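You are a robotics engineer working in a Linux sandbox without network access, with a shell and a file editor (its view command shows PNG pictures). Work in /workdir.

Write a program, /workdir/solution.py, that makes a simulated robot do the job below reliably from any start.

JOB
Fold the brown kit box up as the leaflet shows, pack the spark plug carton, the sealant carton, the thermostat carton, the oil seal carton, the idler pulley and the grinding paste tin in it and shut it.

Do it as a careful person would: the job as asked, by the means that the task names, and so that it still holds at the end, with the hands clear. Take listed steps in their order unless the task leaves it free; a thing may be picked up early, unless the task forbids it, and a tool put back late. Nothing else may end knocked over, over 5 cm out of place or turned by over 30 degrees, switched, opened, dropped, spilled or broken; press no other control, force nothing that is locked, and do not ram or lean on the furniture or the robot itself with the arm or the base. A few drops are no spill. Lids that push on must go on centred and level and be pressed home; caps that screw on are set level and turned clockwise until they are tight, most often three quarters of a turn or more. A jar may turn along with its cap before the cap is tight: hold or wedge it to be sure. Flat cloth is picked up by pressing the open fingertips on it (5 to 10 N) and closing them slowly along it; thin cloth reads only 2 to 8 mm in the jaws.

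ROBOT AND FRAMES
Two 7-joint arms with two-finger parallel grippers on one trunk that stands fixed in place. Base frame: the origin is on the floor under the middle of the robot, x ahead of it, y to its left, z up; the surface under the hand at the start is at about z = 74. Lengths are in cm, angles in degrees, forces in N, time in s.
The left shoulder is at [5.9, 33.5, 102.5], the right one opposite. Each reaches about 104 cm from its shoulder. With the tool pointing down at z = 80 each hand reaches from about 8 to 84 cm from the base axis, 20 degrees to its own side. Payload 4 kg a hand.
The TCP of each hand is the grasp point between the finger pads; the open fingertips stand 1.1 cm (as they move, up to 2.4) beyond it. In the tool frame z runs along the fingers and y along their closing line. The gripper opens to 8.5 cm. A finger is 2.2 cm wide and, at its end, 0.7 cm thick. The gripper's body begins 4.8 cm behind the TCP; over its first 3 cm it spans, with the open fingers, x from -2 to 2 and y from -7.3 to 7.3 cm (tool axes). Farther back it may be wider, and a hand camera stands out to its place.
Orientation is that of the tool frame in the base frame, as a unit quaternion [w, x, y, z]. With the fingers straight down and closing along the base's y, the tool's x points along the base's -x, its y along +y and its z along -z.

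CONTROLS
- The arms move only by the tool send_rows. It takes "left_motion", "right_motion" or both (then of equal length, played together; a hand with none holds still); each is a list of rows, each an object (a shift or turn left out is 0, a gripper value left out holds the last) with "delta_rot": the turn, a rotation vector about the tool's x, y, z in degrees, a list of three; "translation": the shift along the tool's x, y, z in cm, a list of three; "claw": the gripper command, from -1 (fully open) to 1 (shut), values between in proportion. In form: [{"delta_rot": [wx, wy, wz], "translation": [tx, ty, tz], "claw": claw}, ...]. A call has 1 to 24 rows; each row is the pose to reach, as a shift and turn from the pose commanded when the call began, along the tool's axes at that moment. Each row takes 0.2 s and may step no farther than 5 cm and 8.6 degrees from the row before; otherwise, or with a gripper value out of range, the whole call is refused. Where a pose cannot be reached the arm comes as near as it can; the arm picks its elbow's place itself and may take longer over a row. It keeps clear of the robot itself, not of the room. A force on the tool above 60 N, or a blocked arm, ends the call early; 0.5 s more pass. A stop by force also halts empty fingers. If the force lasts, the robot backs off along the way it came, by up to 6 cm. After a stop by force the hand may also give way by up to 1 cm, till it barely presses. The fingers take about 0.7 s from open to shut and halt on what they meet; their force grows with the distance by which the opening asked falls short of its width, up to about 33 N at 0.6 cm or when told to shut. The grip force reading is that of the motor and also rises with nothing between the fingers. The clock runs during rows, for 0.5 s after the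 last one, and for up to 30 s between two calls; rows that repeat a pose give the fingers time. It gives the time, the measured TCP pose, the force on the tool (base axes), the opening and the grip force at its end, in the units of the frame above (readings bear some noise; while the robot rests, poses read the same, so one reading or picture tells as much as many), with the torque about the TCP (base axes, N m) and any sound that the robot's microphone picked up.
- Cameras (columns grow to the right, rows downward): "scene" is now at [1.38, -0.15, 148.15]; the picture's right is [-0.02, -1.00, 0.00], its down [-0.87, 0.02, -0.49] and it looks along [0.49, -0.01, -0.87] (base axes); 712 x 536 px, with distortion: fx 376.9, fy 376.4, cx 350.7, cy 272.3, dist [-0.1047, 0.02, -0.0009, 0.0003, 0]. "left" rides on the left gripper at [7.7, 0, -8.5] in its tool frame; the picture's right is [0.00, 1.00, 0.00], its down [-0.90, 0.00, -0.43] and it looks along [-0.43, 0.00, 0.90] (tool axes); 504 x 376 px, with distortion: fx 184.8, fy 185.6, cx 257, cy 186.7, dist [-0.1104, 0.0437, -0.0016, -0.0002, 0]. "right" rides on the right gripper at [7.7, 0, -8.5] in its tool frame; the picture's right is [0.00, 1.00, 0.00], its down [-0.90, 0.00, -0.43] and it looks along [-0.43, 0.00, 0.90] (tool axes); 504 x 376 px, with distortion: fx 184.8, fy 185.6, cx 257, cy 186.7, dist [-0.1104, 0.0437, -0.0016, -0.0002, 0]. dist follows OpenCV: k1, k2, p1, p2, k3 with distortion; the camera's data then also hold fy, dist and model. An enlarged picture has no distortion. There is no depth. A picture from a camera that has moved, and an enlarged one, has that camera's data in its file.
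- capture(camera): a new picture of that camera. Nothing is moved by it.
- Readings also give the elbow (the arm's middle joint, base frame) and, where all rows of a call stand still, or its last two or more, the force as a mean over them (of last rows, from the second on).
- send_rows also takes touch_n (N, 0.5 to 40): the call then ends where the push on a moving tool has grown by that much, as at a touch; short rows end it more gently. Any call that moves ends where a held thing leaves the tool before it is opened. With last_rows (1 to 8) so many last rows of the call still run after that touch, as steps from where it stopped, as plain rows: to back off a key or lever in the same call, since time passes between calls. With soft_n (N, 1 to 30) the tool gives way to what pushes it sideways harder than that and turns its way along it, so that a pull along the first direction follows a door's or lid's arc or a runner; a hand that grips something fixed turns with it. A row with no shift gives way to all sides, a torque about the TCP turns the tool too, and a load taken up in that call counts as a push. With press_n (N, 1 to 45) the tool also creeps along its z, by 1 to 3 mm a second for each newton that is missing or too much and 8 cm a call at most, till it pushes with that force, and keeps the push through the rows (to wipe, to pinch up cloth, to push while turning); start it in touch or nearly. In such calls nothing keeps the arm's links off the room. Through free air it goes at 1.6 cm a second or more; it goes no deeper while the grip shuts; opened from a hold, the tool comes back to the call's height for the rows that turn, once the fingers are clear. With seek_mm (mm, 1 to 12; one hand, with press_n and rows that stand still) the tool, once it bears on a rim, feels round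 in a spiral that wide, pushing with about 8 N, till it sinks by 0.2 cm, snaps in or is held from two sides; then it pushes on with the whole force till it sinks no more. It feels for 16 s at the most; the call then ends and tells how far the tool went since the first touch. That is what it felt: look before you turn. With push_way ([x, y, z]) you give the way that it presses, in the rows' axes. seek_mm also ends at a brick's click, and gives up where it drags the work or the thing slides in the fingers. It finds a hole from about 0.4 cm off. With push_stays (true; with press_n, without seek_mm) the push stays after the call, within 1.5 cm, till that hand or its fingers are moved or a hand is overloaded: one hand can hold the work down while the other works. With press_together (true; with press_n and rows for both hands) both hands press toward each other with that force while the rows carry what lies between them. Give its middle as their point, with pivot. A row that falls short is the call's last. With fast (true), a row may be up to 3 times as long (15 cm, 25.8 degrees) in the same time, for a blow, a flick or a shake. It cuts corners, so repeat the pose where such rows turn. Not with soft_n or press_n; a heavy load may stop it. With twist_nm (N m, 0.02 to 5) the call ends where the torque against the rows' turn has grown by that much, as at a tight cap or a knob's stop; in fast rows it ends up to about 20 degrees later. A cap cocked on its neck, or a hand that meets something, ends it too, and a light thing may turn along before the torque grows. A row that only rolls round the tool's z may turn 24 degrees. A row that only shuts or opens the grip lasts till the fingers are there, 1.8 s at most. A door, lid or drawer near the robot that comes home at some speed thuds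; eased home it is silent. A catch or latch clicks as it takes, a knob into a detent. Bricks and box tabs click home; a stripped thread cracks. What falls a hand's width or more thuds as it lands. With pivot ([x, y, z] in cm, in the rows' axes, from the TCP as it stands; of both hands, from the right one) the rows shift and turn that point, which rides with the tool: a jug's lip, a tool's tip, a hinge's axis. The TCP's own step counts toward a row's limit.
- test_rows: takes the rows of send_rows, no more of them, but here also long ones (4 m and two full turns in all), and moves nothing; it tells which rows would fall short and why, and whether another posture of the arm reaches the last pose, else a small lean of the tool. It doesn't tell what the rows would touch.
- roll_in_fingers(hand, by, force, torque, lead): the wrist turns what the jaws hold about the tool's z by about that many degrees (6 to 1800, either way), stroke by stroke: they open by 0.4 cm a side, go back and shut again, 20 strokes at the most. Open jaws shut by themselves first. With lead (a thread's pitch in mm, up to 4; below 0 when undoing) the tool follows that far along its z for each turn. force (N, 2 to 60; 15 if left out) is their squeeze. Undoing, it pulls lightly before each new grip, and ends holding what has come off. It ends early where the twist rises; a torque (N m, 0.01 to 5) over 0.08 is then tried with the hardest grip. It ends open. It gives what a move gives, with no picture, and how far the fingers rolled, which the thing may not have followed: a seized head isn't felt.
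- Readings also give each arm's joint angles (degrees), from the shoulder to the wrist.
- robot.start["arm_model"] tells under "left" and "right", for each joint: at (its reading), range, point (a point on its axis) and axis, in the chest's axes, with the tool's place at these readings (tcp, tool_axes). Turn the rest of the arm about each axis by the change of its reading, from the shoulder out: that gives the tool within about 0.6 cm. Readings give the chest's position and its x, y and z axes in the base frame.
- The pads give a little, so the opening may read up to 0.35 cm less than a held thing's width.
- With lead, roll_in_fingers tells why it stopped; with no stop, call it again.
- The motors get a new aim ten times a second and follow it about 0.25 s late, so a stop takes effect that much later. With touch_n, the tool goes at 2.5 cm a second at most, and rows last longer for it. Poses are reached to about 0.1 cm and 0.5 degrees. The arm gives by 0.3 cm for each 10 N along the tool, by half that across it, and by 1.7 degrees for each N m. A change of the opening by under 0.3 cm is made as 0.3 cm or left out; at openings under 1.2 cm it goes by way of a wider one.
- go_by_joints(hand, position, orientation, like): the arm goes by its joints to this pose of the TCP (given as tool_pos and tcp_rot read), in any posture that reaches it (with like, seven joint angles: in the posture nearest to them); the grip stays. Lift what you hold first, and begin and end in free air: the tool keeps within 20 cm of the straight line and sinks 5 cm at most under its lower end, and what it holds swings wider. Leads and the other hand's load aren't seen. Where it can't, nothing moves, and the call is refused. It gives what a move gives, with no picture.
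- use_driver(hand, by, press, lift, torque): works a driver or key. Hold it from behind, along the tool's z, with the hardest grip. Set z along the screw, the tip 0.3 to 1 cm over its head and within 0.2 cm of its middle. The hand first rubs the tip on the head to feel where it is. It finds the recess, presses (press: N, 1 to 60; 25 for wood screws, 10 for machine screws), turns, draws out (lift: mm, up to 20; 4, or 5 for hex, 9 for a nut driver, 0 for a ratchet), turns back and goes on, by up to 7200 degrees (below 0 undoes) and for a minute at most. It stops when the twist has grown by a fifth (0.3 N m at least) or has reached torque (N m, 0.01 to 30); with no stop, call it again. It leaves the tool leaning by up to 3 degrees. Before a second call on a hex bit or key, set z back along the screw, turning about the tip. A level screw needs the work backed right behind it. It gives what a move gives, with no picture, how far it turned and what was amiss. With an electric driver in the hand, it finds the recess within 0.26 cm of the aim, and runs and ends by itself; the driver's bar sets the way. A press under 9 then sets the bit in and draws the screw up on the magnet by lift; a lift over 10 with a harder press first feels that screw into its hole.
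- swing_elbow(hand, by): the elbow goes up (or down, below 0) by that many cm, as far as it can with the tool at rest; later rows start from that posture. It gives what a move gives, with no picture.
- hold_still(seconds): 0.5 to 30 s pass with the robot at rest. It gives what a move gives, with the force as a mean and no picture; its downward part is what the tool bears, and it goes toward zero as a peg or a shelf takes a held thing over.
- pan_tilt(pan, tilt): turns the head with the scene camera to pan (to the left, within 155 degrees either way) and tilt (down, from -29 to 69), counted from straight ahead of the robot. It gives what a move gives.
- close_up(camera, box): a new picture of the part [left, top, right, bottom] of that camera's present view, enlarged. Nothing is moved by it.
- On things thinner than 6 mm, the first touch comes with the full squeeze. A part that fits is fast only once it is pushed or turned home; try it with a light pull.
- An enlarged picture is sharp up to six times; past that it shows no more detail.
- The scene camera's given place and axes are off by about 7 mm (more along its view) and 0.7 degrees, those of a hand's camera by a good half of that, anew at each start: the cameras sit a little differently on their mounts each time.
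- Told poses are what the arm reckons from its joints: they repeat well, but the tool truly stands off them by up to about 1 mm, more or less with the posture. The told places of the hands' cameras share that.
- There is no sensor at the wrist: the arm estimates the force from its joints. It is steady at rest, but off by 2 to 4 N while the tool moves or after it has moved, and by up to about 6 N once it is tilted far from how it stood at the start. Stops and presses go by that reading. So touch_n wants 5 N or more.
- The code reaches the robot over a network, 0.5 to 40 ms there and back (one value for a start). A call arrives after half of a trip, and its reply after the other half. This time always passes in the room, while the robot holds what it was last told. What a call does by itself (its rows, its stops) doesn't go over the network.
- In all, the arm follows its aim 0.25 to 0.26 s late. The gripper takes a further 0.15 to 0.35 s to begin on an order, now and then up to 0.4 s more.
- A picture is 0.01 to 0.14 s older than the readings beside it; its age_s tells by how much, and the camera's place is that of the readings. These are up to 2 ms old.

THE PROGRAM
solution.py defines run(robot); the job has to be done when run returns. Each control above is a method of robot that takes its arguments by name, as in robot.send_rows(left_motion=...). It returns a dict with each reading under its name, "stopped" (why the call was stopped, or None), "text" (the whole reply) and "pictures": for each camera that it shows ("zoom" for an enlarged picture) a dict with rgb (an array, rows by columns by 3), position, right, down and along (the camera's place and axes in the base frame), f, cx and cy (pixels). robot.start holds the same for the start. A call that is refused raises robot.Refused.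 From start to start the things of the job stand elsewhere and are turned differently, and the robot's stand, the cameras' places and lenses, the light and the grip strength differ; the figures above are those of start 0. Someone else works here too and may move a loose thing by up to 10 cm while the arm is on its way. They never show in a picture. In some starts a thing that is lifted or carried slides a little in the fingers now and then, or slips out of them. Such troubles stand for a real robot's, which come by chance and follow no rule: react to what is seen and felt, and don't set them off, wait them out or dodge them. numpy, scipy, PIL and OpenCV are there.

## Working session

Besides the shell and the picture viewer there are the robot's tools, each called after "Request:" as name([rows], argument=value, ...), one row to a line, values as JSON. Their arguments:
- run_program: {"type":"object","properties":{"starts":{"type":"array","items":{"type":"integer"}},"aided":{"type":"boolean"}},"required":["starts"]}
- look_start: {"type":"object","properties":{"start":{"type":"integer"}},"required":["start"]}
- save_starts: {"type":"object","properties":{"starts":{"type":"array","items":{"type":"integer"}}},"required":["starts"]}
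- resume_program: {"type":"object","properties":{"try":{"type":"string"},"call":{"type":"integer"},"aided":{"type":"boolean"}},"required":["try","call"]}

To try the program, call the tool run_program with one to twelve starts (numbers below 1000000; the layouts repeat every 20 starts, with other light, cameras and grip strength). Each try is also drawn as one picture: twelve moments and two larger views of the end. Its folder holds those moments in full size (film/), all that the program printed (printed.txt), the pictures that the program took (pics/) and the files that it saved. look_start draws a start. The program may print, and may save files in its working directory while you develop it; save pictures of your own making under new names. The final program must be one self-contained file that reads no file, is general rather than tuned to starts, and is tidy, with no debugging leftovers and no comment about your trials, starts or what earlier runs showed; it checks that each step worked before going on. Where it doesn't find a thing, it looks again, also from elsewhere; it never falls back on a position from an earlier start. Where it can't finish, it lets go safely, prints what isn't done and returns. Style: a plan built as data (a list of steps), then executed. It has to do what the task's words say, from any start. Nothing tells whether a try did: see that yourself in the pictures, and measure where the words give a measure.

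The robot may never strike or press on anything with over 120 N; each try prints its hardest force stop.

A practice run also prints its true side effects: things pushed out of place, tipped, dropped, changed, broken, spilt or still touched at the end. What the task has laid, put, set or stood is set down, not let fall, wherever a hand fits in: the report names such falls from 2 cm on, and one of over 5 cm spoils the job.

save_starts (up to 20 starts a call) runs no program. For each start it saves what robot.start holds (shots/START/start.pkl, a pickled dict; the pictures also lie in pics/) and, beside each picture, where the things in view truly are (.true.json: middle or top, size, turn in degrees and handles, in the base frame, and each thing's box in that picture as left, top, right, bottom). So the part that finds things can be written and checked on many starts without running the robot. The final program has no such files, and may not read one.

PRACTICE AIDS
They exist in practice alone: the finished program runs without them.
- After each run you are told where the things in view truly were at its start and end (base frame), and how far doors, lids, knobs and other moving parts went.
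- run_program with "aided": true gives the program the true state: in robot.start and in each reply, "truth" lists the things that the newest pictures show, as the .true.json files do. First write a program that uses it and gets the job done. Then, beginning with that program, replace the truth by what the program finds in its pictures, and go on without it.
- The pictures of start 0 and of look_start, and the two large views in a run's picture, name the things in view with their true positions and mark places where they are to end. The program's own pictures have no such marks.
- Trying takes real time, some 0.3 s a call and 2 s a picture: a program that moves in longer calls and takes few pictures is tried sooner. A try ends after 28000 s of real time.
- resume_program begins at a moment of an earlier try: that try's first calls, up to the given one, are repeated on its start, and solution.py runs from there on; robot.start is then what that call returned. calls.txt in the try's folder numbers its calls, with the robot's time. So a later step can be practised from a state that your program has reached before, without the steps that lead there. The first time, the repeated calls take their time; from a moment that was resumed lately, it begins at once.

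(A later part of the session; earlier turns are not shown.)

Request:
run_program(starts=[128,129,130,131,132,133,134,135,136,137,138,139], aided=true)

```text
start 128: the program ran to its end; ended at 616 s after 290 calls; force stops 0; side effects: none; picture: runs/065_start128/film.png
truly, at the start (base frame, cm): brown kit box middle [57.3, -7.8, 74.1], turned -12.0 degrees; spark plug carton middle [50.3, 32.0, 75.2], turned -80.0 degrees; brown kit box inside top [57.3, -7.6, 74.3], turned -12.0 degrees; sealant carton middle [82.1, 26.1, 75.1], turned 116.0 degrees; thermostat carton middle [42.3, -30.4, 75.4], turned -28.0 degrees; oil seal carton middle [47.0, -42.9, 74.9], turned 136.0 degrees; idler pulley middle [72.9, -37.5, 75.2], turned 147.0 degrees; grinding paste tin middle [60.2, 37.0, 75.2], turned -136.0 degrees; brown kit box left lid wing middle [49.8, 15.8, 74.1], turned to 0.0 degrees (shut 90.0, open 0.0); brown kit box lid flap middle [63.8, 22.5, 74.1], turned to 0.0 degrees (shut 90.0, open 0.0); brown kit box inner wall middle [53.8, -24.1, 74.1], turned to -0.0 degrees (shut 90.0, open 0.0); brown kit box lid middle [61.7, 12.9, 74.1], turned to 0.0 degrees (shut 90.0, open 0.0); brown kit box wall top middle [54.4, -21.3, 74.1], turned to -0.0 degrees (shut 90.0, open 0.0); brown kit box front wall middle [55.0, -18.4, 74.1], turned to -0.0 degrees (shut 90.0, open 0.0); brown kit box right front ear middle [68.1, -21.1, 74.1], turned to -0.0 degrees (shut 90.0, open 0.0); brown kit box left back ear middle [46.6, 5.5, 74.1], turned to 0.0 degrees (shut 90.0, open 0.0)
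truly, at the end (base frame, cm): brown kit box middle [56.1, -7.6, 74.1], turned -1.0 degrees; brown kit box wall top middle [56.0, -15.5, 79.5], turned to 84.2 degrees (shut 90.0, open 0.0); brown kit box front wall middle [55.9, -15.8, 76.8], turned to 89.5 degrees (shut 90.0, open 0.0); brown kit box inner wall middle [56.0, -15.1, 76.9], turned to 95.0 degrees (shut 90.0, open 0.0); brown kit box lid flap middle [56.0, -14.6, 76.6], turned to 85.1 degrees (shut 90.0, open 0.0); brown kit box left front ear middle [48.2, -15.3, 76.8], turned to 89.6 degrees (shut 90.0, open 0.0); brown kit box lid middle [56.1, -6.9, 79.1], turned to 94.7 degrees (shut 90.0, open 0.0); brown kit box right side middle [66.8, -7.8, 76.8], turned to 89.7 degrees (shut 90.0, open 0.0); brown kit box left side middle [45.5, -7.4, 76.8], turned to 89.7 degrees (shut 90.0, open 0.0); brown kit box right lid wing middle [66.3, -7.4, 77.1], turned to 90.1 degrees (shut 90.0, open 0.0); brown kit box left lid wing middle [45.9, -6.9, 77.1], turned to 89.6 degrees (shut 90.0, open 0.0); brown kit box back wall middle [56.3, 0.7, 76.8], turned to 87.8 degrees (shut 90.0, open 0.0); brown kit box left back ear middle [48.6, 0.4, 76.8], turned to 89.5 degrees (shut 90.0, open 0.0); short boot middle [53.8, -65.2, 74.9], turned -180.0 degrees; short boot middle [41.8, -68.7, 74.9], turned 0.0 degrees
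truly, parts that move: brown kit box left lid wing turns from 90 (shut) to 0 (open) degrees: 0 at the start, 0 to 159.6 on the way, 89.6 at the end; brown kit box lid flap turns from 90 (shut) to 0 (open) degrees: 0 at the start, 0 to 116.6 on the way, 85.1 at the end; brown kit box inner wall turns from 90 (shut) to 0 (open) degrees: -0 at the start, -0 to 131.9 on the way, 95 at the end; brown kit box lid turns from 90 (shut) to 0 (open) degrees: 0 at the start, -2.1 to 94.7 on the way, 94.7 at the end; brown kit box wall top turns from 90 (shut) to 0 (open) degrees: -0 at the start, -0 to 84.5 on the way, 84.2 at the end; brown kit box front wall turns from 90 (shut) to 0 (open) degrees: -0 at the start, -0.1 to 90.5 on the way, 89.5 at the end; brown kit box right front ear turns from 90 (shut) to 0 (open) degrees: -0 at the start, -76 to 158.3 on the way, 89.6 at the end; brown kit box left back ear turns from 90 (shut) to 0 (open) degrees: 0 at the start, -77 to 158.8 on the way, 89.5 at the end

start 129: the program ran to its end; ended at 659 s after 311 calls; force stops 0; side effects: none; picture: runs/065_start129/film.png
truly, at the start (base frame, cm): brown kit box middle [58.5, -17.3, 74.1], turned 14.0 degrees; spark plug carton middle [50.8, 20.8, 75.2], turned -2.0 degrees; brown kit box inside top [58.4, -17.1, 74.3], turned 14.0 degrees; sealant carton middle [71.3, 21.0, 75.1], turned 82.0 degrees; thermostat carton middle [37.0, -42.3, 75.4], turned -9.0 degrees; oil seal carton middle [46.6, -50.3, 74.9], turned 143.0 degrees; idler pulley middle [62.1, -45.8, 75.2], turned -51.0 degrees; grinding paste tin middle [50.0, 31.2, 75.2], turned 3.0 degrees; brown kit box lid flap middle [50.8, 12.8, 74.1], turned to 0.0 degrees (shut 90.0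, open 0.0); brown kit box lid middle [53.2, 3.2, 74.1], turned to 0.0 degrees (shut 90.0, open 0.0); brown kit box right lid wing middle [65.0, 6.6, 74.1], turned to 0.0 degrees (shut 90.0, open 0.0); brown kit box left lid wing middle [41.3, 0.5, 74.1], turned to 0.0 degrees (shut 90.0, open 0.0); brown kit box left front ear middle [48.2, -31.0, 74.1], turned to -0.0 degrees (shut 90.0, open 0.0); brown kit box back wall middle [55.8, -6.8, 74.1], turned to -0.0 degrees (shut 90.0, open 0.0); brown kit box left side middle [45.6, -20.6, 74.1], turned to 0.0 degrees (shut 90.0, open 0.0); brown kit box right back ear middle [68.7, -3.5, 74.1], turned to 0.0 degrees (shut 90.0, open 0.0)
truly, at the end (base frame, cm): brown kit box middle [54.0, -10.9, 74.1], turned 1.0 degrees; brown kit box wall top middle [54.2, -18.7, 79.5], turned to 82.1 degrees (shut 90.0, open 0.0); brown kit box front wall middle [54.2, -19.1, 76.8], turned to 89.5 degrees (shut 90.0, open 0.0); brown kit box inner wall middle [54.2, -18.3, 76.9], turned to 97.0 degrees (shut 90.0, open 0.0); brown kit box lid flap middle [54.2, -17.9, 77.0], turned to 86.8 degrees (shut 90.0, open 0.0); brown kit box left front ear middle [46.4, -18.9, 76.8], turned to 89.6 degrees (shut 90.0, open 0.0); brown kit box lid middle [54.0, -10.2, 79.3], turned to 93.0 degrees (shut 90.0, open 0.0); brown kit box right lid wing middle [64.1, -10.2, 77.3], turned to 92.0 degrees (shut 90.0, open 0.0); brown kit box left lid wing middle [43.8, -10.7, 77.3], turned to 90.0 degrees (shut 90.0, open 0.0); brown kit box left side middle [43.3, -11.1, 76.8], turned to 89.4 degrees (shut 90.0, open 0.0); brown kit box right side middle [64.7, -10.6, 76.8], turned to 89.4 degrees (shut 90.0, open 0.0); brown kit box back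 wall middle [53.8, -2.6, 76.8], turned to 87.9 degrees (shut 90.0, open 0.0); brown kit box left back ear middle [46.1, -3.2, 76.8], turned to 89.5 degrees (shut 90.0, open 0.0); leaflet middle [88.3, -15.8, 87.3], turned -99.0 degrees
truly, parts that move: brown kit box lid flap turns from 90 (shut) to 0 (open) degrees: 0 at the start, 0 to 117.4 on the way, 86.8 at the end; brown kit box lid turns from 90 (shut) to 0 (open) degrees: 0 at the start, -2.1 to 93 on the way, 93 at the end; brown kit box right lid wing turns from 90 (shut) to 0 (open) degrees: 0 at the start, 0 to 162.9 on the way, 92 at the end; brown kit box left lid wing turns from 90 (shut) to 0 (open) degrees: 0 at the start, 0 to 159.3 on the way, 90 at the end; brown kit box left front ear turns from 90 (shut) to 0 (open) degrees: -0 at the start, -77.6 to 160.3 on the way, 89.6 at the end; brown kit box back wall turns from 90 (shut) to 0 (open) degrees: -0 at the start, -0.1 to 88.2 on the way, 87.9 at the end; brown kit box left side turns from 90 (shut) to 0 (open) degrees: 0 at the start, 0 to 160.8 on the way, 89.4 at the end; brown kit box right back ear turns from 90 (shut) to 0 (open) degrees: 0 at the start, -75.9 to 157.9 on the way, 87.3 at the end
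clear the way: stopped in row 4 (left hand): the force on the tool changed by as much as was asked; the commanded pose now lies on the row's line, as far along as the tool got

start 130: the program ran to its end; ended at 625 s after 302 calls; force stops 0; side effects: none; picture: runs/065_start130/film.png
truly, at the start (base frame, cm): brown kit box middle [44.5, -7.0, 74.1], turned 7.0 degrees; spark plug carton middle [34.7, 29.8, 75.2], turned 170.0 degrees; brown kit box inside top [44.5, -6.8, 74.3], turned 7.0 degrees; sealant carton middle [60.3, 31.9, 75.1], turned -80.0 degrees; thermostat carton middle [38.7, -40.7, 75.4], turned 18.0 degrees; oil seal carton middle [46.8, -35.6, 74.9], turned 6.0 degrees; idler pulley middle [59.6, -36.3, 75.2], turned -179.0 degrees; grinding paste tin middle [40.4, 40.0, 75.2], turned -179.0 degrees; brown kit box inner wall middle [46.4, -23.6, 74.1], turned to -0.0 degrees (shut 90.0, open 0.0); brown kit box wall top middle [46.1, -20.7, 74.1], turned to -0.0 degrees (shut 90.0, open 0.0); brown kit box front wall middle [45.7, -17.7, 74.1], turned to -0.0 degrees (shut 90.0, open 0.0); brown kit box lid middle [42.1, 14.0, 74.1], turned to 0.0 degrees (shut 90.0, open 0.0); brown kit box lid flap middle [40.9, 23.8, 74.1], turned to 0.0 degrees (shut 90.0, open 0.0); brown kit box right front ear middle [58.9, -16.1, 74.1], turned to -0.0 degrees (shut 90.0, open 0.0); brown kit box right lid wing middle [54.2, 15.7, 74.1], turned to 0.0 degrees (shut 90.0, open 0.0); brown kit box back wall middle [43.2, 3.8, 74.1], turned to -0.0 degrees (shut 90.0, open 0.0)
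truly, at the end (base frame, cm): brown kit box middle [43.2, -7.3, 74.1], turned 2.0 degrees; brown kit box wall top middle [43.5, -15.2, 79.5], turned to 88.6 degrees (shut 90.0, open 0.0); brown kit box front wall middle [43.5, -15.5, 76.8], turned to 89.5 degrees (shut 90.0, open 0.0); brown kit box inner wall middle [43.4, -14.8, 76.9], turned to 90.6 degrees (shut 90.0, open 0.0); brown kit box lid flap middle [43.4, -14.3, 76.8], turned to 85.8 degrees (shut 90.0, open 0.0); brown kit box left front ear middle [35.7, -15.4, 76.8], turned to 89.6 degrees (shut 90.0, open 0.0); brown kit box lid middle [43.2, -6.6, 79.2], turned to 94.0 degrees (shut 90.0, open 0.0); brown kit box left side middle [32.5, -7.7, 76.8], turned to 89.6 degrees (shut 90.0, open 0.0); brown kit box left lid wing middle [33.0, -7.2, 77.2], turned to 89.9 degrees (shut 90.0, open 0.0); brown kit box right lid wing middle [53.3, -6.5, 77.2], turned to 92.0 degrees (shut 90.0, open 0.0); brown kit box right side middle [53.8, -6.9, 76.8], turned to 89.6 degrees (shut 90.0, open 0.0); brown kit box back wall middle [42.9, 0.9, 76.8], turned to 87.7 degrees (shut 90.0, open 0.0); brown kit box left back ear middle [35.2, 0.2, 76.8], turned to 89.6 degrees (shut 90.0, open 0.0); short boot middle [38.8, -65.2, 74.9], turned -180.0 degrees; leaflet middle [73.5, 2.4, 87.3], turned -91.0 degrees
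truly, parts that move: brown kit box inner wall turns from 90 (shut) to 0 (open) degrees: -0 at the start, -0 to 132.7 on the way, 90.6 at the end; brown kit box wall top turns from 90 (shut) to 0 (open) degrees: -0 at the start, -1.6 to 90.3 on the way, 88.6 at the end; brown kit box front wall turns from 90 (shut) to 0 (open) degrees: -0 at the start, -0.2 to 90.5 on the way, 89.5 at the end; brown kit box lid turns from 90 (shut) to 0 (open) degrees: 0 at the start, -1.7 to 94 on the way, 94 at the end; brown kit box lid flap turns from 90 (shut) to 0 (open) degrees: 0 at the start, 0 to 116.5 on the way, 85.8 at the end; brown kit box right front ear turns from 90 (shut) to 0 (open) degrees: -0 at the start, -76.9 to 159.5 on the way, 89.6 at the end; brown kit box right lid wing turns from 90 (shut) to 0 (open) degrees: 0 at the start, 0 to 163.7 on the way, 92 at the end; brown kit box back wall turns from 90 (shut) to 0 (open) degrees: -0 at the start, -0.1 to 87.7 on the way, 87.7 at the end

start 131: the program ran to its end; ended at 633 s after 299 calls; force stops 0; side effects: none; picture: runs/065_start131/film.png
truly, at the start (base frame, cm): brown kit box middle [55.6, -14.3, 74.1], turned 16.0 degrees; spark plug carton middle [46.4, 27.3, 75.2], turned -53.0 degrees; brown kit box inside top [55.6, -14.1, 74.3], turned 16.0 degrees; sealant carton middle [73.1, 21.4, 75.1], turned -67.0 degrees; thermostat carton middle [41.2, -46.3, 75.4], turned -171.0 degrees; oil seal carton middle [55.2, -51.7, 74.9], turned 145.0 degrees; idler pulley middle [38.3, -35.0, 75.2], turned -41.0 degrees; grinding paste tin middle [57.1, 38.4, 75.2], turned -174.0 degrees; brown kit box lid middle [50.0, 6.1, 74.1], turned to 0.0 degrees (shut 90.0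, open 0.0); brown kit box right lid wing middle [61.7, 9.7, 74.1], turned to 0.0 degrees (shut 90.0, open 0.0); brown kit box lid flap middle [47.4, 15.6, 74.1], turned to 0.0 degrees (shut 90.0, open 0.0); brown kit box back wall middle [52.7, -3.9, 74.1], turned to -0.0 degrees (shut 90.0, open 0.0); brown kit box right back ear middle [65.6, -0.4, 74.1], turned to 0.0 degrees (shut 90.0, open 0.0); brown kit box left lid wing middle [38.1, 3.1, 74.1], turned to 0.0 degrees (shut 90.0, open 0.0); brown kit box left front ear middle [45.7, -28.2, 74.1], turned to -0.0 degrees (shut 90.0, open 0.0); brown kit box inner wall middle [60.1, -30.4, 74.1], turned to -0.0 degrees (shut 90.0, open 0.0)
truly, at the end (base frame, cm): brown kit box middle [52.5, -13.8, 74.1], turned 1.0 degrees; brown kit box wall top middle [52.7, -21.6, 79.5], turned to 83.5 degrees (shut 90.0, open 0.0); brown kit box front wall middle [52.7, -22.0, 76.8], turned to 89.5 degrees (shut 90.0, open 0.0); brown kit box inner wall middle [52.7, -21.3, 76.9], turned to 95.7 degrees (shut 90.0, open 0.0); brown kit box lid flap middle [52.7, -20.8, 76.7], turned to 86.1 degrees (shut 90.0, open 0.0); brown kit box left front ear middle [45.0, -21.8, 76.8], turned to 89.6 degrees (shut 90.0, open 0.0); brown kit box lid middle [52.5, -13.1, 79.2], turned to 93.7 degrees (shut 90.0, open 0.0); brown kit box left lid wing middle [42.3, -13.6, 77.1], turned to 90.6 degrees (shut 90.0, open 0.0); brown kit box left side middle [41.8, -14.0, 76.8], turned to 89.6 degrees (shut 90.0, open 0.0); brown kit box right lid wing middle [62.7, -13.2, 77.1], turned to 90.5 degrees (shut 90.0, open 0.0); brown kit box right side middle [63.2, -13.6, 76.8], turned to 89.6 degrees (shut 90.0, open 0.0); brown kit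 box back wall middle [52.3, -5.6, 76.8], turned to 88.2 degrees (shut 90.0, open 0.0); brown kit box left back ear middle [44.6, -6.1, 76.8], turned to 89.5 degrees (shut 90.0, open 0.0); leaflet middle [85.4, -18.3, 87.3], turned -83.0 degrees; short boot middle [48.7, -70.2, 74.9], turned -180.0 degrees; short boot middle [36.8, -73.7, 74.9], turned 0.0 degrees
truly, parts that move: brown kit box lid turns from 90 (shut) to 0 (open) degrees: 0 at the start, -1.9 to 93.7 on the way, 93.7 at the end; brown kit box right lid wing turns from 90 (shut) to 0 (open) degrees: 0 at the start, 0 to 160.5 on the way, 90.5 at the end; brown kit box lid flap turns from 90 (shut) to 0 (open) degrees: 0 at the start, 0 to 114.4 on the way, 86.1 at the end; brown kit box back wall turns from 90 (shut) to 0 (open) degrees: -0 at the start, -0.1 to 90.5 on the way, 88.2 at the end; brown kit box right back ear turns from 90 (shut) to 0 (open) degrees: 0 at the start, -75 to 158.3 on the way, 88.9 at the end; brown kit box left lid wing turns from 90 (shut) to 0 (open) degrees: 0 at the start, 0 to 160.3 on the way, 90.6 at the end; brown kit box left front ear turns from 90 (shut) to 0 (open) degrees: -0 at the start, -77 to 160.1 on the way, 89.6 at the end; brown kit box inner wall turns from 90 (shut) to 0 (open) degrees: -0 at the start, -0 to 128.2 on the way, 95.7 at the end
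pack the idler pulley: stopped in row 6 (right hand): the held thing left the tool; the commanded pose is now the measured one

start 132: the program ran to its end; ended at 671 s after 322 calls; force stops 0; side effects: none; picture: runs/065_start132/film.png
truly, at the start (base frame, cm): brown kit box middle [46.7, -7.9, 74.1], turned 18.0 degrees; spark plug carton middle [67.2, 40.7, 75.2], turned 2.0 degrees; brown kit box inside top [46.6, -7.8, 74.3], turned 18.0 degrees; sealant carton middle [39.8, 31.3, 75.1], turned 30.0 degrees; thermostat carton middle [61.3, -35.1, 75.4], turned -148.0 degrees; oil seal carton middle [35.4, -34.8, 74.9], turned -37.0 degrees; idler pulley middle [27.6, -22.5, 75.2], turned 102.0 degrees; grinding paste tin middle [47.4, 40.7, 75.2], turned 56.0 degrees; brown kit box inner wall middle [51.9, -23.9, 74.1], turned to -0.0 degrees (shut 90.0, open 0.0); brown kit box wall top middle [51.0, -21.1, 74.1], turned to -0.0 degrees (shut 90.0, open 0.0); brown kit box front wall middle [50.0, -18.2, 74.1], turned to -0.0 degrees (shut 90.0, open 0.0); brown kit box left front ear middle [37.4, -22.3, 74.1], turned to -0.0 degrees (shut 90.0, open 0.0); brown kit box right lid wing middle [51.6, 16.3, 74.1], turned to 0.0 degrees (shut 90.0, open 0.0); brown kit box lid flap middle [37.0, 21.5, 74.1], turned to 0.0 degrees (shut 90.0, open 0.0); brown kit box lid middle [40.1, 12.1, 74.1], turned to 0.0 degrees (shut 90.0, open 0.0); brown kit box right front ear middle [62.6, -14.0, 74.1], turned to -0.0 degrees (shut 90.0, open 0.0)
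truly, at the end (base frame, cm): brown kit box middle [44.3, -9.5, 74.1], turned -3.0 degrees; brown kit box wall top middle [43.9, -17.4, 79.5], turned to 87.2 degrees (shut 90.0, open 0.0); brown kit box front wall middle [43.9, -17.7, 76.8], turned to 89.5 degrees (shut 90.0, open 0.0); brown kit box inner wall middle [43.9, -17.0, 76.9], turned to 92.0 degrees (shut 90.0, open 0.0); brown kit box lid flap middle [44.0, -16.6, 76.8], turned to 87.8 degrees (shut 90.0, open 0.0); brown kit box left front ear middle [36.2, -17.0, 76.8], turned to 89.6 degrees (shut 90.0, open 0.0); brown kit box lid middle [44.3, -9.0, 79.2], turned to 92.3 degrees (shut 90.0, open 0.0); brown kit box left lid wing middle [34.2, -8.8, 77.2], turned to 91.1 degrees (shut 90.0, open 0.0); brown kit box right lid wing middle [54.4, -9.7, 77.2], turned to 92.4 degrees (shut 90.0, open 0.0); brown kit box left side middle [33.6, -9.0, 76.8], turned to 89.4 degrees (shut 90.0, open 0.0); brown kit box right side middle [55.0, -10.0, 76.8], turned to 89.4 degrees (shut 90.0, open 0.0); brown kit box back wall middle [44.7, -1.3, 76.8], turned to 89.3 degrees (shut 90.0, open 0.0); brown kit box left back ear middle [36.9, -1.3, 76.8], turned to 89.6 degrees (shut 90.0, open 0.0); leaflet middle [74.5, 6.3, 87.3], turned -86.0 degrees; short boot middle [43.8, -65.2, 74.9], turned -180.0 degrees; short boot middle [31.8, -68.7, 74.9], turned 0.0 degrees
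truly, parts that move: brown kit box inner wall turns from 90 (shut) to 0 (open) degrees: -0 at the start, -0 to 128.2 on the way, 92 at the end; brown kit box wall top turns from 90 (shut) to 0 (open) degrees: -0 at the start, -1.4 to 87.8 on the way, 87.2 at the end; brown kit box front wall turns from 90 (shut) to 0 (open) degrees: -0 at the start, -0.2 to 90.5 on the way, 89.5 at the end; brown kit box left front ear turns from 90 (shut) to 0 (open) degrees: -0 at the start, -78.7 to 160.1 on the way, 89.6 at the end; brown kit box right lid wing turns from 90 (shut) to 0 (open) degrees: 0 at the start, 0 to 163.6 on the way, 92.4 at the end; brown kit box lid flap turns from 90 (shut) to 0 (open) degrees: 0 at the start, 0 to 117.2 on the way, 87.8 at the end; brown kit box lid turns from 90 (shut) to 0 (open) degrees: 0 at the start, -1.9 to 92.3 on the way, 92.3 at the end; brown kit box right front ear turns from 90 (shut) to 0 (open) degrees: -0 at the start, -77.5 to 159.4 on the way, 89.6 at the end
clear the way: the idler pulley is not in the fingers
pack the spark plug carton: stopped in row 5 (left hand): the held thing left the tool; the commanded pose is now the measured one

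start 133: the program ran to its end; ended at 650 s after 310 calls; force stops 0; side effects: none; picture: runs/065_start133/film.png
truly, at the start (base frame, cm): brown kit box middle [54.2, -9.8, 74.1], turned -16.0 degrees; spark plug carton middle [33.9, 20.4, 75.2], turned 150.0 degrees; brown kit box inside top [54.3, -9.6, 74.3], turned -16.0 degrees; sealant carton middle [70.5, 26.9, 75.1], turned -173.0 degrees; thermostat carton middle [46.5, -51.8, 75.4], turned -62.0 degrees; oil seal carton middle [46.7, -33.0, 74.9], turned -148.0 degrees; idler pulley middle [60.9, -54.7, 75.2], turned -82.0 degrees; grinding paste tin middle [47.0, 29.8, 75.2], turned 78.0 degrees; brown kit box inner wall middle [49.7, -25.9, 74.1], turned to -0.0 degrees (shut 90.0, open 0.0); brown kit box left lid wing middle [48.2, 14.2, 74.1], turned to 0.0 degrees (shut 90.0, open 0.0); brown kit box wall top middle [50.5, -23.1, 74.1], turned to -0.0 degrees (shut 90.0, open 0.0); brown kit box front wall middle [51.3, -20.2, 74.1], turned to -0.0 degrees (shut 90.0, open 0.0); brown kit box lid middle [59.9, 10.6, 74.1], turned to 0.0 degrees (shut 90.0, open 0.0); brown kit box lid flap middle [62.6, 20.1, 74.1], turned to 0.0 degrees (shut 90.0, open 0.0); brown kit box left back ear middle [44.3, 4.2, 74.1], turned to 0.0 degrees (shut 90.0, open 0.0); brown kit box left front ear middle [38.5, -16.5, 74.1], turned to -0.0 degrees (shut 90.0, open 0.0)
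truly, at the end (base frame, cm): brown kit box middle [53.5, -8.7, 74.1], turned 2.0 degrees; brown kit box wall top middle [53.8, -16.6, 79.5], turned to 86.2 degrees (shut 90.0, open 0.0); brown kit box front wall middle [53.8, -16.9, 76.8], turned to 89.5 degrees (shut 90.0, open 0.0); brown kit box inner wall middle [53.8, -16.2, 76.9], turned to 93.0 degrees (shut 90.0, open 0.0); brown kit box lid flap middle [53.7, -15.7, 76.8], turned to 85.9 degrees (shut 90.0, open 0.0); brown kit box left front ear middle [46.0, -16.8, 76.8], turned to 89.6 degrees (shut 90.0, open 0.0); brown kit box lid middle [53.4, -8.0, 79.2], turned to 93.9 degrees (shut 90.0, open 0.0); brown kit box right side middle [64.1, -8.3, 76.8], turned to 89.6 degrees (shut 90.0, open 0.0); brown kit box right lid wing middle [63.7, -7.9, 77.2], turned to 89.7 degrees (shut 90.0, open 0.0); brown kit box left side middle [42.8, -9.1, 76.8], turned to 89.6 degrees (shut 90.0, open 0.0); brown kit box left lid wing middle [43.3, -8.7, 77.2], turned to 89.9 degrees (shut 90.0, open 0.0); brown kit box back wall middle [53.2, -0.5, 76.8], turned to 87.7 degrees (shut 90.0, open 0.0); brown kit box left back ear middle [45.4, -1.2, 76.8], turned to 89.7 degrees (shut 90.0, open 0.0); leaflet middle [84.6, -15.3, 87.3], turned -91.0 degrees
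truly, parts that move: brown kit box inner wall turns from 90 (shut) to 0 (open) degrees: -0 at the start, -0 to 128.3 on the way, 93 at the end; brown kit box left lid wing turns from 90 (shut) to 0 (open) degrees: 0 at the start, 0 to 159.8 on the way, 89.9 at the end; brown kit box wall top turns from 90 (shut) to 0 (open) degrees: -0 at the start, -0 to 86.4 on the way, 86.2 at the end; brown kit box front wall turns from 90 (shut) to 0 (open) degrees: -0 at the start, -0.1 to 90.5 on the way, 89.5 at the end; brown kit box lid turns from 90 (shut) to 0 (open) degrees: 0 at the start, -1.9 to 93.9 on the way, 93.9 at the end; brown kit box lid flap turns from 90 (shut) to 0 (open) degrees: 0 at the start, 0 to 117.7 on the way, 85.9 at the end; brown kit box left back ear turns from 90 (shut) to 0 (open) degrees: 0 at the start, -77.6 to 158.4 on the way, 89.7 at the end; brown kit box left front ear turns from 90 (shut) to 0 (open) degrees: -0 at the start, -77.7 to 158.4 on the way, 89.6 at the end
clear the way: the spark plug carton is not in the fingers

start 134: the program ran to its end; ended at 656 s after 312 calls; force stops 0; side effects: none; picture: runs/065_start134/film.png
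truly, at the start (base frame, cm): brown kit box middle [51.3, -8.8, 74.1], turned 0.0 degrees; spark plug carton middle [46.2, 29.3, 75.2], turned 51.0 degrees; brown kit box inside top [51.3, -8.7, 74.3], turned 0.0 degrees; sealant carton middle [78.3, 13.8, 75.1], turned -90.0 degrees; thermostat carton middle [51.9, -34.8, 75.4], turned 114.0 degrees; oil seal carton middle [50.4, -45.1, 74.9], turned -107.0 degrees; idler pulley middle [72.3, -51.9, 75.2], turned 116.0 degrees; grinding paste tin middle [73.8, 28.5, 75.2], turned -51.0 degrees; brown kit box inner wall middle [51.2, -25.6, 74.2], turned to 0.0 degrees (shut 90.0, open 0.0); brown kit box wall top middle [51.2, -22.7, 74.2], turned to 0.0 degrees (shut 90.0, open 0.0); brown kit box front wall middle [51.3, -19.7, 74.2], turned to 0.0 degrees (shut 90.0, open 0.0); brown kit box left front ear middle [38.0, -19.5, 74.1], turned to -0.0 degrees (shut 90.0, open 0.0); brown kit box right front ear middle [64.6, -19.7, 74.2], turned to -0.0 degrees (shut 90.0, open 0.0); brown kit box left side middle [38.0, -8.8, 74.1], turned to 0.0 degrees (shut 90.0, open 0.0); brown kit box right side middle [64.6, -8.9, 74.1], turned to 0.0 degrees (shut 90.0, open 0.0)
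truly, at the end (base frame, cm): brown kit box middle [50.7, -6.5, 74.1], turned 2.0 degrees; brown kit box wall top middle [51.0, -14.4, 79.5], turned to 86.4 degrees (shut 90.0, open 0.0); brown kit box front wall middle [51.0, -14.7, 76.8], turned to 89.5 degrees (shut 90.0, open 0.0); brown kit box inner wall middle [51.0, -14.0, 76.9], turned to 92.8 degrees (shut 90.0, open 0.0); brown kit box lid flap middle [51.0, -13.5, 76.9], turned to 86.5 degrees (shut 90.0, open 0.0); brown kit box left front ear middle [43.3, -14.6, 76.8], turned to 89.6 degrees (shut 90.0, open 0.0); brown kit box lid middle [50.7, -5.8, 79.3], turned to 93.3 degrees (shut 90.0, open 0.0); brown kit box right lid wing middle [60.8, -5.7, 77.2], turned to 90.9 degrees (shut 90.0, open 0.0); brown kit box left lid wing middle [40.5, -6.5, 77.2], turned to 90.1 degrees (shut 90.0, open 0.0); brown kit box right side middle [61.4, -6.1, 76.8], turned to 89.5 degrees (shut 90.0, open 0.0); brown kit box left side middle [40.0, -6.9, 76.8], turned to 89.5 degrees (shut 90.0, open 0.0); brown kit box back wall middle [50.4, 1.7, 76.8], turned to 87.9 degrees (shut 90.0, open 0.0); brown kit box left back ear middle [42.7, 1.0, 76.8], turned to 89.7 degrees (shut 90.0, open 0.0)
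truly, parts that move: brown kit box inner wall turns from 90 (shut) to 0 (open) degrees: 0 at the start, 0 to 130.3 on the way, 92.8 at the end; brown kit box wall top turns from 90 (shut) to 0 (open) degrees: 0 at the start, -1.4 to 87.9 on the way, 86.4 at the end; brown kit box front wall turns from 90 (shut) to 0 (open) degrees: 0 at the start, -0.1 to 90.5 on the way, 89.5 at the end; brown kit box left front ear turns from 90 (shut) to 0 (open) degrees: -0 at the start, -78.4 to 160.1 on the way, 89.6 at the end; brown kit box right front ear turns from 90 (shut) to 0 (open) degrees: -0 at the start, -75.7 to 160.5 on the way, 89.6 at the end; brown kit box left side turns from 90 (shut) to 0 (open) degrees: 0 at the start, 0 to 161.1 on the way, 89.5 at the end; brown kit box right side turns from 90 (shut) to 0 (open) degrees: 0 at the start, 0 to 160.3 on the way, 89.5 at the end; brown kit box left lid wing turns from 90 (shut) to 0 (open) degrees: 0 at the start, 0 to 159.7 on the way, 90.1 at the end
clear the way: stopped in row 5 (left hand): the held thing left the tool; the commanded pose is now the measured one

start 135: the program ran to its end; ended at 618 s after 292 calls; force stops 0; side effects: none; picture: runs/065_start135/film.png
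truly, at the start (base frame, cm): brown kit box middle [54.8, -5.9, 74.1], turned 4.0 degrees; spark plug carton middle [83.3, 24.9, 75.2], turned 76.0 degrees; brown kit box inside top [54.8, -5.7, 74.3], turned 4.0 degrees; sealant carton middle [64.7, 34.9, 75.1], turned 55.0 degrees; thermostat carton middle [85.9, -36.7, 75.4], turned 34.0 degrees; oil seal carton middle [77.8, -48.5, 74.9], turned 93.0 degrees; idler pulley middle [63.1, -38.0, 75.2], turned -107.0 degrees; grinding paste tin middle [49.6, 37.4, 75.2], turned -113.0 degrees; short boot middle [46.8, -68.7, 74.9], turned 0.0 degrees; short boot middle [51.1, -74.7, 74.9], turned -180.0 degrees; short boot middle [58.8, -65.2, 74.9], turned -180.0 degrees; brown kit box left lid wing middle [41.1, 14.7, 74.1], turned to 0.0 degrees (shut 90.0, open 0.0); brown kit box lid middle [53.3, 15.2, 74.1], turned to 0.0 degrees (shut 90.0, open 0.0); brown kit box left back ear middle [40.8, 3.9, 74.1], turned to 0.0 degrees (shut 90.0, open 0.0); brown kit box lid flap middle [52.6, 25.0, 74.1], turned to 0.0 degrees (shut 90.0, open 0.0); brown kit box back wall middle [54.1, 4.9, 74.1], turned to -0.0 degrees (shut 90.0, open 0.0)
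truly, at the end (base frame, cm): brown kit box middle [55.3, -5.3, 74.1], turned 3.0 degrees; brown kit box wall top middle [55.7, -13.2, 79.5], turned to 85.1 degrees (shut 90.0, open 0.0); brown kit box front wall middle [55.7, -13.5, 76.8], turned to 89.5 degrees (shut 90.0, open 0.0); brown kit box inner wall middle [55.7, -12.8, 76.9], turned to 94.1 degrees (shut 90.0, open 0.0); brown kit box lid flap middle [55.6, -12.3, 76.9], turned to 86.2 degrees (shut 90.0, open 0.0); brown kit box left front ear middle [47.9, -13.5, 76.8], turned to 89.6 degrees (shut 90.0, open 0.0); brown kit box lid middle [55.2, -4.6, 79.3], turned to 93.6 degrees (shut 90.0, open 0.0); brown kit box right lid wing middle [65.5, -4.4, 77.2], turned to 89.2 degrees (shut 90.0, open 0.0); brown kit box right side middle [65.9, -4.8, 76.8], turned to 89.5 degrees (shut 90.0, open 0.0); brown kit box left lid wing middle [45.0, -5.4, 77.2], turned to 89.1 degrees (shut 90.0, open 0.0); brown kit box left side middle [44.6, -5.9, 76.8], turned to 89.5 degrees (shut 90.0, open 0.0); brown kit box back wall middle [54.9, 2.9, 76.8], turned to 87.7 degrees (shut 90.0, open 0.0); brown kit box left back ear middle [47.1, 2.1, 76.8], turned to 89.6 degrees (shut 90.0, open 0.0); leaflet middle [91.6, -8.0, 87.3], turned -93.0 degrees; short boot middle [58.8, -65.2, 74.9], turned -180.0 degrees
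truly, parts that move: brown kit box left lid wing turns from 90 (shut) to 0 (open) degrees: 0 at the start, 0 to 158.4 on the way, 89.1 at the end; brown kit box lid turns from 90 (shut) to 0 (open) degrees: 0 at the start, -2.2 to 93.6 on the way, 93.6 at the end; brown kit box left back ear turns from 90 (shut) to 0 (open) degrees: 0 at the start, -77.2 to 160.5 on the way, 89.6 at the end; brown kit box lid flap turns from 90 (shut) to 0 (open) degrees: 0 at the start, 0 to 116 on the way, 86.2 at the end; brown kit box back wall turns from 90 (shut) to 0 (open) degrees: -0 at the start, -0.1 to 87.7 on the way, 87.7 at the end; brown kit box left front ear turns from 90 (shut) to 0 (open) degrees: -0 at the start, -77.3 to 159.6 on the way, 89.6 at the end; brown kit box inner wall turns from 90 (shut) to 0 (open) degrees: -0 at the start, -0 to 133 on the way, 94.1 at the end; brown kit box wall top turns from 90 (shut) to 0 (open) degrees: -0 at the start, -0.3 to 85.6 on the way, 85.1 at the end

start 136: the program ran to its end; ended at 609 s after 289 calls; force stops 0; side effects: none; picture: runs/065_start136/film.png
truly, at the start (base frame, cm): brown kit box middle [64.0, -15.6, 74.1], turned 5.0 degrees; spark plug carton middle [50.0, 26.3, 75.2], turned 63.0 degrees; brown kit box inside top [64.0, -15.5, 74.3], turned 5.0 degrees; sealant carton middle [63.5, 25.0, 75.1], turned -12.0 degrees; thermostat carton middle [53.6, -53.8, 75.4], turned -66.0 degrees; oil seal carton middle [51.3, -42.4, 74.9], turned 133.0 degrees; idler pulley middle [66.3, -43.6, 75.2], turned -29.0 degrees; grinding paste tin middle [49.5, 37.5, 75.2], turned -41.0 degrees; brown kit box left front ear middle [51.7, -27.5, 74.1], turned to -0.0 degrees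 (shut 90.0, open 0.0); brown kit box left side middle [50.7, -16.8, 74.1], turned to 0.0 degrees (shut 90.0, open 0.0); brown kit box left lid wing middle [49.9, 4.7, 74.1], turned to 0.0 degrees (shut 90.0, open 0.0); brown kit box front wall middle [65.0, -26.4, 74.1], turned to -0.0 degrees (shut 90.0, open 0.0); brown kit box wall top middle [65.3, -29.4, 74.1], turned to -0.0 degrees (shut 90.0, open 0.0); brown kit box left back ear middle [49.8, -6.1, 74.1], turned to 0.0 degrees (shut 90.0, open 0.0); brown kit box inner wall middle [65.5, -32.3, 74.1], turned to -0.0 degrees (shut 90.0, open 0.0); brown kit box lid middle [62.1, 5.4, 74.1], turned to 0.0 degrees (shut 90.0, open 0.0)
truly, at the end (base frame, cm): brown kit box middle [55.5, -12.5, 74.1], turned 2.0 degrees; brown kit box wall top middle [55.8, -20.4, 79.5], turned to 82.2 degrees (shut 90.0, open 0.0); brown kit box front wall middle [55.8, -20.7, 76.8], turned to 89.5 degrees (shut 90.0, open 0.0); brown kit box inner wall middle [55.8, -20.0, 76.9], turned to 97.0 degrees (shut 90.0, open 0.0); brown kit box lid flap middle [55.7, -19.6, 76.8], turned to 85.9 degrees (shut 90.0, open 0.0); brown kit box left front ear middle [48.1, -20.7, 76.8], turned to 89.6 degrees (shut 90.0, open 0.0); brown kit box lid middle [55.4, -11.8, 79.2], turned to 93.9 degrees (shut 90.0, open 0.0); brown kit box left side middle [44.8, -13.0, 76.8], turned to 89.6 degrees (shut 90.0, open 0.0); brown kit box left lid wing middle [45.2, -12.5, 77.2], turned to 89.8 degrees (shut 90.0, open 0.0); brown kit box right lid wing middle [65.6, -11.7, 77.2], turned to 91.2 degrees (shut 90.0, open 0.0); brown kit box right side middle [66.1, -12.1, 76.8], turned to 89.6 degrees (shut 90.0, open 0.0); brown kit box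 back wall middle [55.1, -4.3, 76.8], turned to 87.7 degrees (shut 90.0, open 0.0); brown kit box left back ear middle [47.4, -5.0, 76.8], turned to 89.5 degrees (shut 90.0, open 0.0); short boot middle [53.8, -70.2, 74.9], turned -180.0 degrees; short boot middle [41.8, -73.7, 74.9], turned 0.0 degrees
truly, parts that move: brown kit box left front ear turns from 90 (shut) to 0 (open) degrees: -0 at the start, -76.9 to 159.3 on the way, 89.6 at the end; brown kit box left side turns from 90 (shut) to 0 (open) degrees: 0 at the start, 0 to 160.6 on the way, 89.6 at the end; brown kit box left lid wing turns from 90 (shut) to 0 (open) degrees: 0 at the start, 0 to 160 on the way, 89.8 at the end; brown kit box front wall turns from 90 (shut) to 0 (open) degrees: -0 at the start, -0.1 to 90.5 on the way, 89.5 at the end; brown kit box wall top turns from 90 (shut) to 0 (open) degrees: -0 at the start, -0 to 82.4 on the way, 82.2 at the end; brown kit box left back ear turns from 90 (shut) to 0 (open) degrees: 0 at the start, -76.8 to 159 on the way, 89.5 at the end; brown kit box inner wall turns from 90 (shut) to 0 (open) degrees: -0 at the start, -0 to 131 on the way, 97 at the end; brown kit box lid turns from 90 (shut) to 0 (open) degrees: 0 at the start, -2 to 93.9 on the way, 93.9 at the end

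start 137: the program ran to its end; ended at 672 s after 309 calls; force stops 0; side effects: none; picture: runs/065_start137/film.png
truly, at the start (base frame, cm): brown kit box middle [57.2, -3.2, 74.1], turned -17.0 degrees; spark plug carton middle [57.5, 33.7, 75.2], turned 176.0 degrees; brown kit box inside top [57.2, -3.0, 74.3], turned -17.0 degrees; sealant carton middle [54.1, 44.6, 75.1], turned -112.0 degrees; thermostat carton middle [54.4, -34.4, 75.4], turned 141.0 degrees; oil seal carton middle [72.4, -26.3, 74.9], turned 57.0 degrees; idler pulley middle [80.9, -28.0, 75.2], turned 97.0 degrees; grinding paste tin middle [66.3, 46.8, 75.2], turned 40.0 degrees; brown kit box left lid wing middle [51.8, 20.9, 74.1], turned to 0.0 degrees (shut 90.0, open 0.0); brown kit box left back ear middle [47.6, 11.0, 74.1], turned to 0.0 degrees (shut 90.0, open 0.0); brown kit box lid middle [63.4, 17.0, 74.1], turned to 0.0 degrees (shut 90.0, open 0.0); short boot middle [46.8, -63.7, 74.9], turned 0.0 degrees; brown kit box back wall middle [60.4, 7.2, 74.1], turned to -0.0 degrees (shut 90.0, open 0.0); brown kit box lid flap middle [66.3, 26.4, 74.1], turned to 0.0 degrees (shut 90.0, open 0.0); short boot middle [51.1, -69.7, 74.9], turned -180.0 degrees; brown kit box left side middle [44.5, 0.7, 74.1], turned to 0.0 degrees (shut 90.0, open 0.0)
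truly, at the end (base frame, cm): brown kit box middle [57.0, -5.0, 74.1], turned 2.0 degrees; brown kit box wall top middle [57.3, -12.8, 79.5], turned to 81.4 degrees (shut 90.0, open 0.0); brown kit box front wall middle [57.3, -13.2, 76.8], turned to 89.5 degrees (shut 90.0, open 0.0); brown kit box inner wall middle [57.3, -12.4, 76.9], turned to 97.7 degrees (shut 90.0, open 0.0); brown kit box lid flap middle [57.3, -12.0, 76.8], turned to 86.1 degrees (shut 90.0, open 0.0); brown kit box left front ear middle [49.6, -13.1, 76.8], turned to 89.6 degrees (shut 90.0, open 0.0); brown kit box lid middle [56.9, -4.3, 79.3], turned to 93.7 degrees (shut 90.0, open 0.0); brown kit box right lid wing middle [67.2, -4.1, 77.2], turned to 89.6 degrees (shut 90.0, open 0.0); brown kit box right side middle [67.6, -4.5, 76.8], turned to 89.5 degrees (shut 90.0, open 0.0); brown kit box left lid wing middle [46.7, -5.0, 77.2], turned to 89.1 degrees (shut 90.0, open 0.0); brown kit box left side middle [46.3, -5.4, 76.8], turned to 89.5 degrees (shut 90.0, open 0.0); brown kit box back wall middle [56.6, 3.3, 76.8], turned to 87.7 degrees (shut 90.0, open 0.0); brown kit box left back ear middle [48.9, 2.5, 76.8], turned to 89.7 degrees (shut 90.0, open 0.0); short boot middle [58.8, -60.2, 74.9], turned -180.0 degrees; short boot middle [46.8, -63.7, 74.9], turned 0.0 degrees
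truly, parts that move: brown kit box left lid wing turns from 90 (shut) to 0 (open) degrees: 0 at the start, 0 to 158.5 on the way, 89.1 at the end; brown kit box left back ear turns from 90 (shut) to 0 (open) degrees: 0 at the start, -77.9 to 158.6 on the way, 89.7 at the end; brown kit box lid turns from 90 (shut) to 0 (open) degrees: 0 at the start, -1.9 to 93.7 on the way, 93.7 at the end; brown kit box back wall turns from 90 (shut) to 0 (open) degrees: -0 at the start, -0.1 to 87.7 on the way, 87.7 at the end; brown kit box lid flap turns from 90 (shut) to 0 (open) degrees: 0 at the start, 0 to 115.8 on the way, 86.1 at the end; brown kit box left side turns from 90 (shut) to 0 (open) degrees: 0 at the start, 0 to 160.9 on the way, 89.5 at the end; brown kit box inner wall turns from 90 (shut) to 0 (open) degrees: -0 at the start, -0 to 130.5 on the way, 97.7 at the end; brown kit box left front ear turns from 90 (shut) to 0 (open) degrees: -0 at the start, -77.9 to 163.4 on the way, 89.6 at the end

start 138: the program ran to its end; ended at 633 s after 300 calls; force stops 0; side effects: none; picture: runs/065_start138/film.png
truly, at the start (base frame, cm): brown kit box middle [59.2, -15.2, 74.1], turned 3.0 degrees; spark plug carton middle [66.8, 23.4, 75.2], turned -100.0 degrees; brown kit box inside top [59.2, -15.1, 74.3], turned 3.0 degrees; sealant carton middle [77.7, 19.1, 75.1], turned -153.0 degrees; thermostat carton middle [57.8, -60.2, 75.4], turned -71.0 degrees; oil seal carton middle [59.2, -44.7, 74.9], turned -124.0 degrees; idler pulley middle [81.6, -49.3, 75.2], turned 38.0 degrees; grinding paste tin middle [57.4, 25.8, 75.2], turned 67.0 degrees; brown kit box lid flap middle [57.3, 15.7, 74.1], turned to 0.0 degrees (shut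 90.0, open 0.0); brown kit box lid middle [57.9, 5.8, 74.1], turned to 0.0 degrees (shut 90.0, open 0.0); brown kit box left lid wing middle [45.7, 5.4, 74.1], turned to 0.0 degrees (shut 90.0, open 0.0); brown kit box left front ear middle [46.6, -26.8, 74.1], turned to -0.0 degrees (shut 90.0, open 0.0); brown kit box right lid wing middle [70.1, 6.9, 74.1], turned to 0.0 degrees (shut 90.0, open 0.0); brown kit box back wall middle [58.5, -4.4, 74.1], turned to -0.0 degrees (shut 90.0, open 0.0); brown kit box left back ear middle [45.3, -5.3, 74.1], turned to 0.0 degrees (shut 90.0, open 0.0); brown kit box left side middle [45.9, -16.1, 74.1], turned to 0.0 degrees (shut 90.0, open 0.0)
truly, at the end (base frame, cm): brown kit box middle [56.7, -14.4, 74.1], turned 3.0 degrees; brown kit box wall top middle [57.1, -22.2, 79.5], turned to 81.0 degrees (shut 90.0, open 0.0); brown kit box front wall middle [57.1, -22.6, 76.8], turned to 89.5 degrees (shut 90.0, open 0.0); brown kit box inner wall middle [57.1, -21.9, 77.0], turned to 98.2 degrees (shut 90.0, open 0.0); brown kit box lid flap middle [57.0, -21.5, 77.0], turned to 87.4 degrees (shut 90.0, open 0.0); brown kit box left front ear middle [49.3, -22.6, 76.8], turned to 89.6 degrees (shut 90.0, open 0.0); brown kit box lid middle [56.7, -13.8, 79.3], turned to 92.5 degrees (shut 90.0, open 0.0); brown kit box right lid wing middle [66.8, -13.6, 77.3], turned to 91.3 degrees (shut 90.0, open 0.0); brown kit box right side middle [67.4, -13.9, 76.8], turned to 89.4 degrees (shut 90.0, open 0.0); brown kit box left lid wing middle [46.5, -14.6, 77.3], turned to 89.6 degrees (shut 90.0, open 0.0); brown kit box left side middle [46.0, -14.9, 76.8], turned to 89.4 degrees (shut 90.0, open 0.0); brown kit box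 back wall middle [56.3, -6.2, 76.8], turned to 88.4 degrees (shut 90.0, open 0.0); brown kit box left back ear middle [48.6, -6.9, 76.8], turned to 89.5 degrees (shut 90.0, open 0.0); short boot middle [58.8, -75.2, 74.9], turned -180.0 degrees; leaflet middle [97.1, -21.9, 87.3], turned -98.0 degrees
truly, parts that move: brown kit box lid flap turns from 90 (shut) to 0 (open) degrees: 0 at the start, 0 to 116.2 on the way, 87.4 at the end; brown kit box lid turns from 90 (shut) to 0 (open) degrees: 0 at the start, -2 to 92.5 on the way, 92.5 at the end; brown kit box left lid wing turns from 90 (shut) to 0 (open) degrees: 0 at the start, 0 to 158.7 on the way, 89.6 at the end; brown kit box left front ear turns from 90 (shut) to 0 (open) degrees: -0 at the start, -77.7 to 160.5 on the way, 89.6 at the end; brown kit box right lid wing turns from 90 (shut) to 0 (open) degrees: 0 at the start, 0 to 161.2 on the way, 91.3 at the end; brown kit box back wall turns from 90 (shut) to 0 (open) degrees: -0 at the start, -0.1 to 88.4 on the way, 88.4 at the end; brown kit box left back ear turns from 90 (shut) to 0 (open) degrees: 0 at the start, -77.7 to 158.9 on the way, 89.5 at the end; brown kit box left side turns from 90 (shut) to 0 (open) degrees: 0 at the start, 0 to 160.9 on the way, 89.4 at the end

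start 139: the program ran to its end; ended at 86 s after 39 calls; force stops 0; side effects: none; picture: runs/065_start139/film.png
truly, at the start (base frame, cm): brown kit box middle [54.2, -25.7, 74.1], turned 7.0 degrees; spark plug carton middle [71.6, 24.5, 75.2], turned 169.0 degrees; brown kit box inside top [54.2, -25.5, 74.3], turned 7.0 degrees; sealant carton middle [58.5, 17.2, 75.1], turned 33.0 degrees; thermostat carton middle [69.5, -53.6, 75.4], turned 145.0 degrees; oil seal carton middle [46.6, -56.5, 74.9], turned 161.0 degrees; idler pulley middle [59.3, -52.8, 75.2], turned 126.0 degrees; grinding paste tin middle [47.5, 26.3, 75.2], turned 91.0 degrees; brown kit box left front ear middle [42.3, -38.0, 74.1], turned to -0.0 degrees (shut 90.0, open 0.0); brown kit box left side middle [41.0, -27.3, 74.1], turned to 0.0 degrees (shut 90.0, open 0.0); brown kit box lid flap middle [50.4, 5.1, 74.1], turned to 0.0 degrees (shut 90.0, open 0.0); brown kit box lid middle [51.6, -4.7, 74.1], turned to 0.0 degrees (shut 90.0, open 0.0); brown kit box front wall middle [55.5, -36.4, 74.1], turned to -0.0 degrees (shut 90.0, open 0.0); brown kit box right lid wing middle [63.7, -2.9, 74.1], turned to 0.0 degrees (shut 90.0, open 0.0); brown kit box wall top middle [55.9, -39.4, 74.1], turned to -0.0 degrees (shut 90.0, open 0.0); brown kit box inner wall middle [56.2, -42.3, 74.1], turned to -0.0 degrees (shut 90.0, open 0.0)
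truly, at the end (base frame, cm): brown kit box middle [54.2, -25.7, 74.1], turned 7.0 degrees; spark plug carton middle [71.6, 24.5, 75.2], turned 169.0 degrees; brown kit box inside top [54.2, -25.5, 74.3], turned 7.0 degrees; sealant carton middle [58.5, 17.2, 75.1], turned 33.0 degrees; thermostat carton middle [69.5, -53.6, 75.4], turned 145.0 degrees; oil seal carton middle [46.6, -56.5, 74.9], turned 161.0 degrees; idler pulley middle [59.3, -52.8, 75.2], turned 126.0 degrees; grinding paste tin middle [47.5, 26.3, 75.2], turned 91.0 degrees; brown kit box lid flap middle [50.4, 5.1, 74.1], turned to 0.0 degrees (shut 90.0, open 0.0); brown kit box inner wall middle [56.2, -42.3, 74.1], turned to -0.0 degrees (shut 90.0, open 0.0); brown kit box wall top middle [55.9, -39.4, 74.1], turned to -0.0 degrees (shut 90.0, open 0.0); brown kit box front wall middle [55.5, -36.4, 74.1], turned to -0.0 degrees (shut 90.0, open 0.0); brown kit box lid middle [51.6, -4.7, 74.1], turned to 0.0 degrees (shut 90.0, open 0.0); brown kit box left lid wing middle [39.4, -5.9, 74.1], turned to 0.0 degrees (shut 90.0, open 0.0); brown kit box right lid wing middle [63.7, -2.9, 74.1], turned to 0.0 degrees (shut 90.0, open 0.0); brown kit box right front ear middle [68.7, -34.7, 74.1], turned to -0.0 degrees (shut 90.0, open 0.0)
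truly, parts that move: brown kit box left front ear turns from 90 (shut) to 0 (open) degrees: -0 at the start, -0 to -0 on the way, -0 at the end; brown kit box left side turns from 90 (shut) to 0 (open) degrees: 0 at the start, 0 to 0 on the way, 0 at the end; brown kit box lid flap turns from 90 (shut) to 0 (open) degrees: 0 at the start, 0 to 0 on the way, 0 at the end; brown kit box lid turns from 90 (shut) to 0 (open) degrees: 0 at the start, 0 to 0 on the way, 0 at the end; brown kit box front wall turns from 90 (shut) to 0 (open) degrees: -0 at the start, -0 to -0 on the way, -0 at the end; brown kit box right lid wing turns from 90 (shut) to 0 (open) degrees: 0 at the start, 0 to 0 on the way, 0 at the end; brown kit box wall top turns from 90 (shut) to 0 (open) degrees: -0 at the start, -0 to -0 on the way, -0 at the end; brown kit box inner wall turns from 90 (shut) to 0 (open) degrees: -0 at the start, -0 to -0 on the way, -0 at the end
clear the way: there is no free spot for the sealant carton
clear the way: there is no free spot for the sealant carton
clear the way: there is no free spot for the sealant carton
clear the way: there is no free spot for the sealant carton
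Not done: clear the way
```

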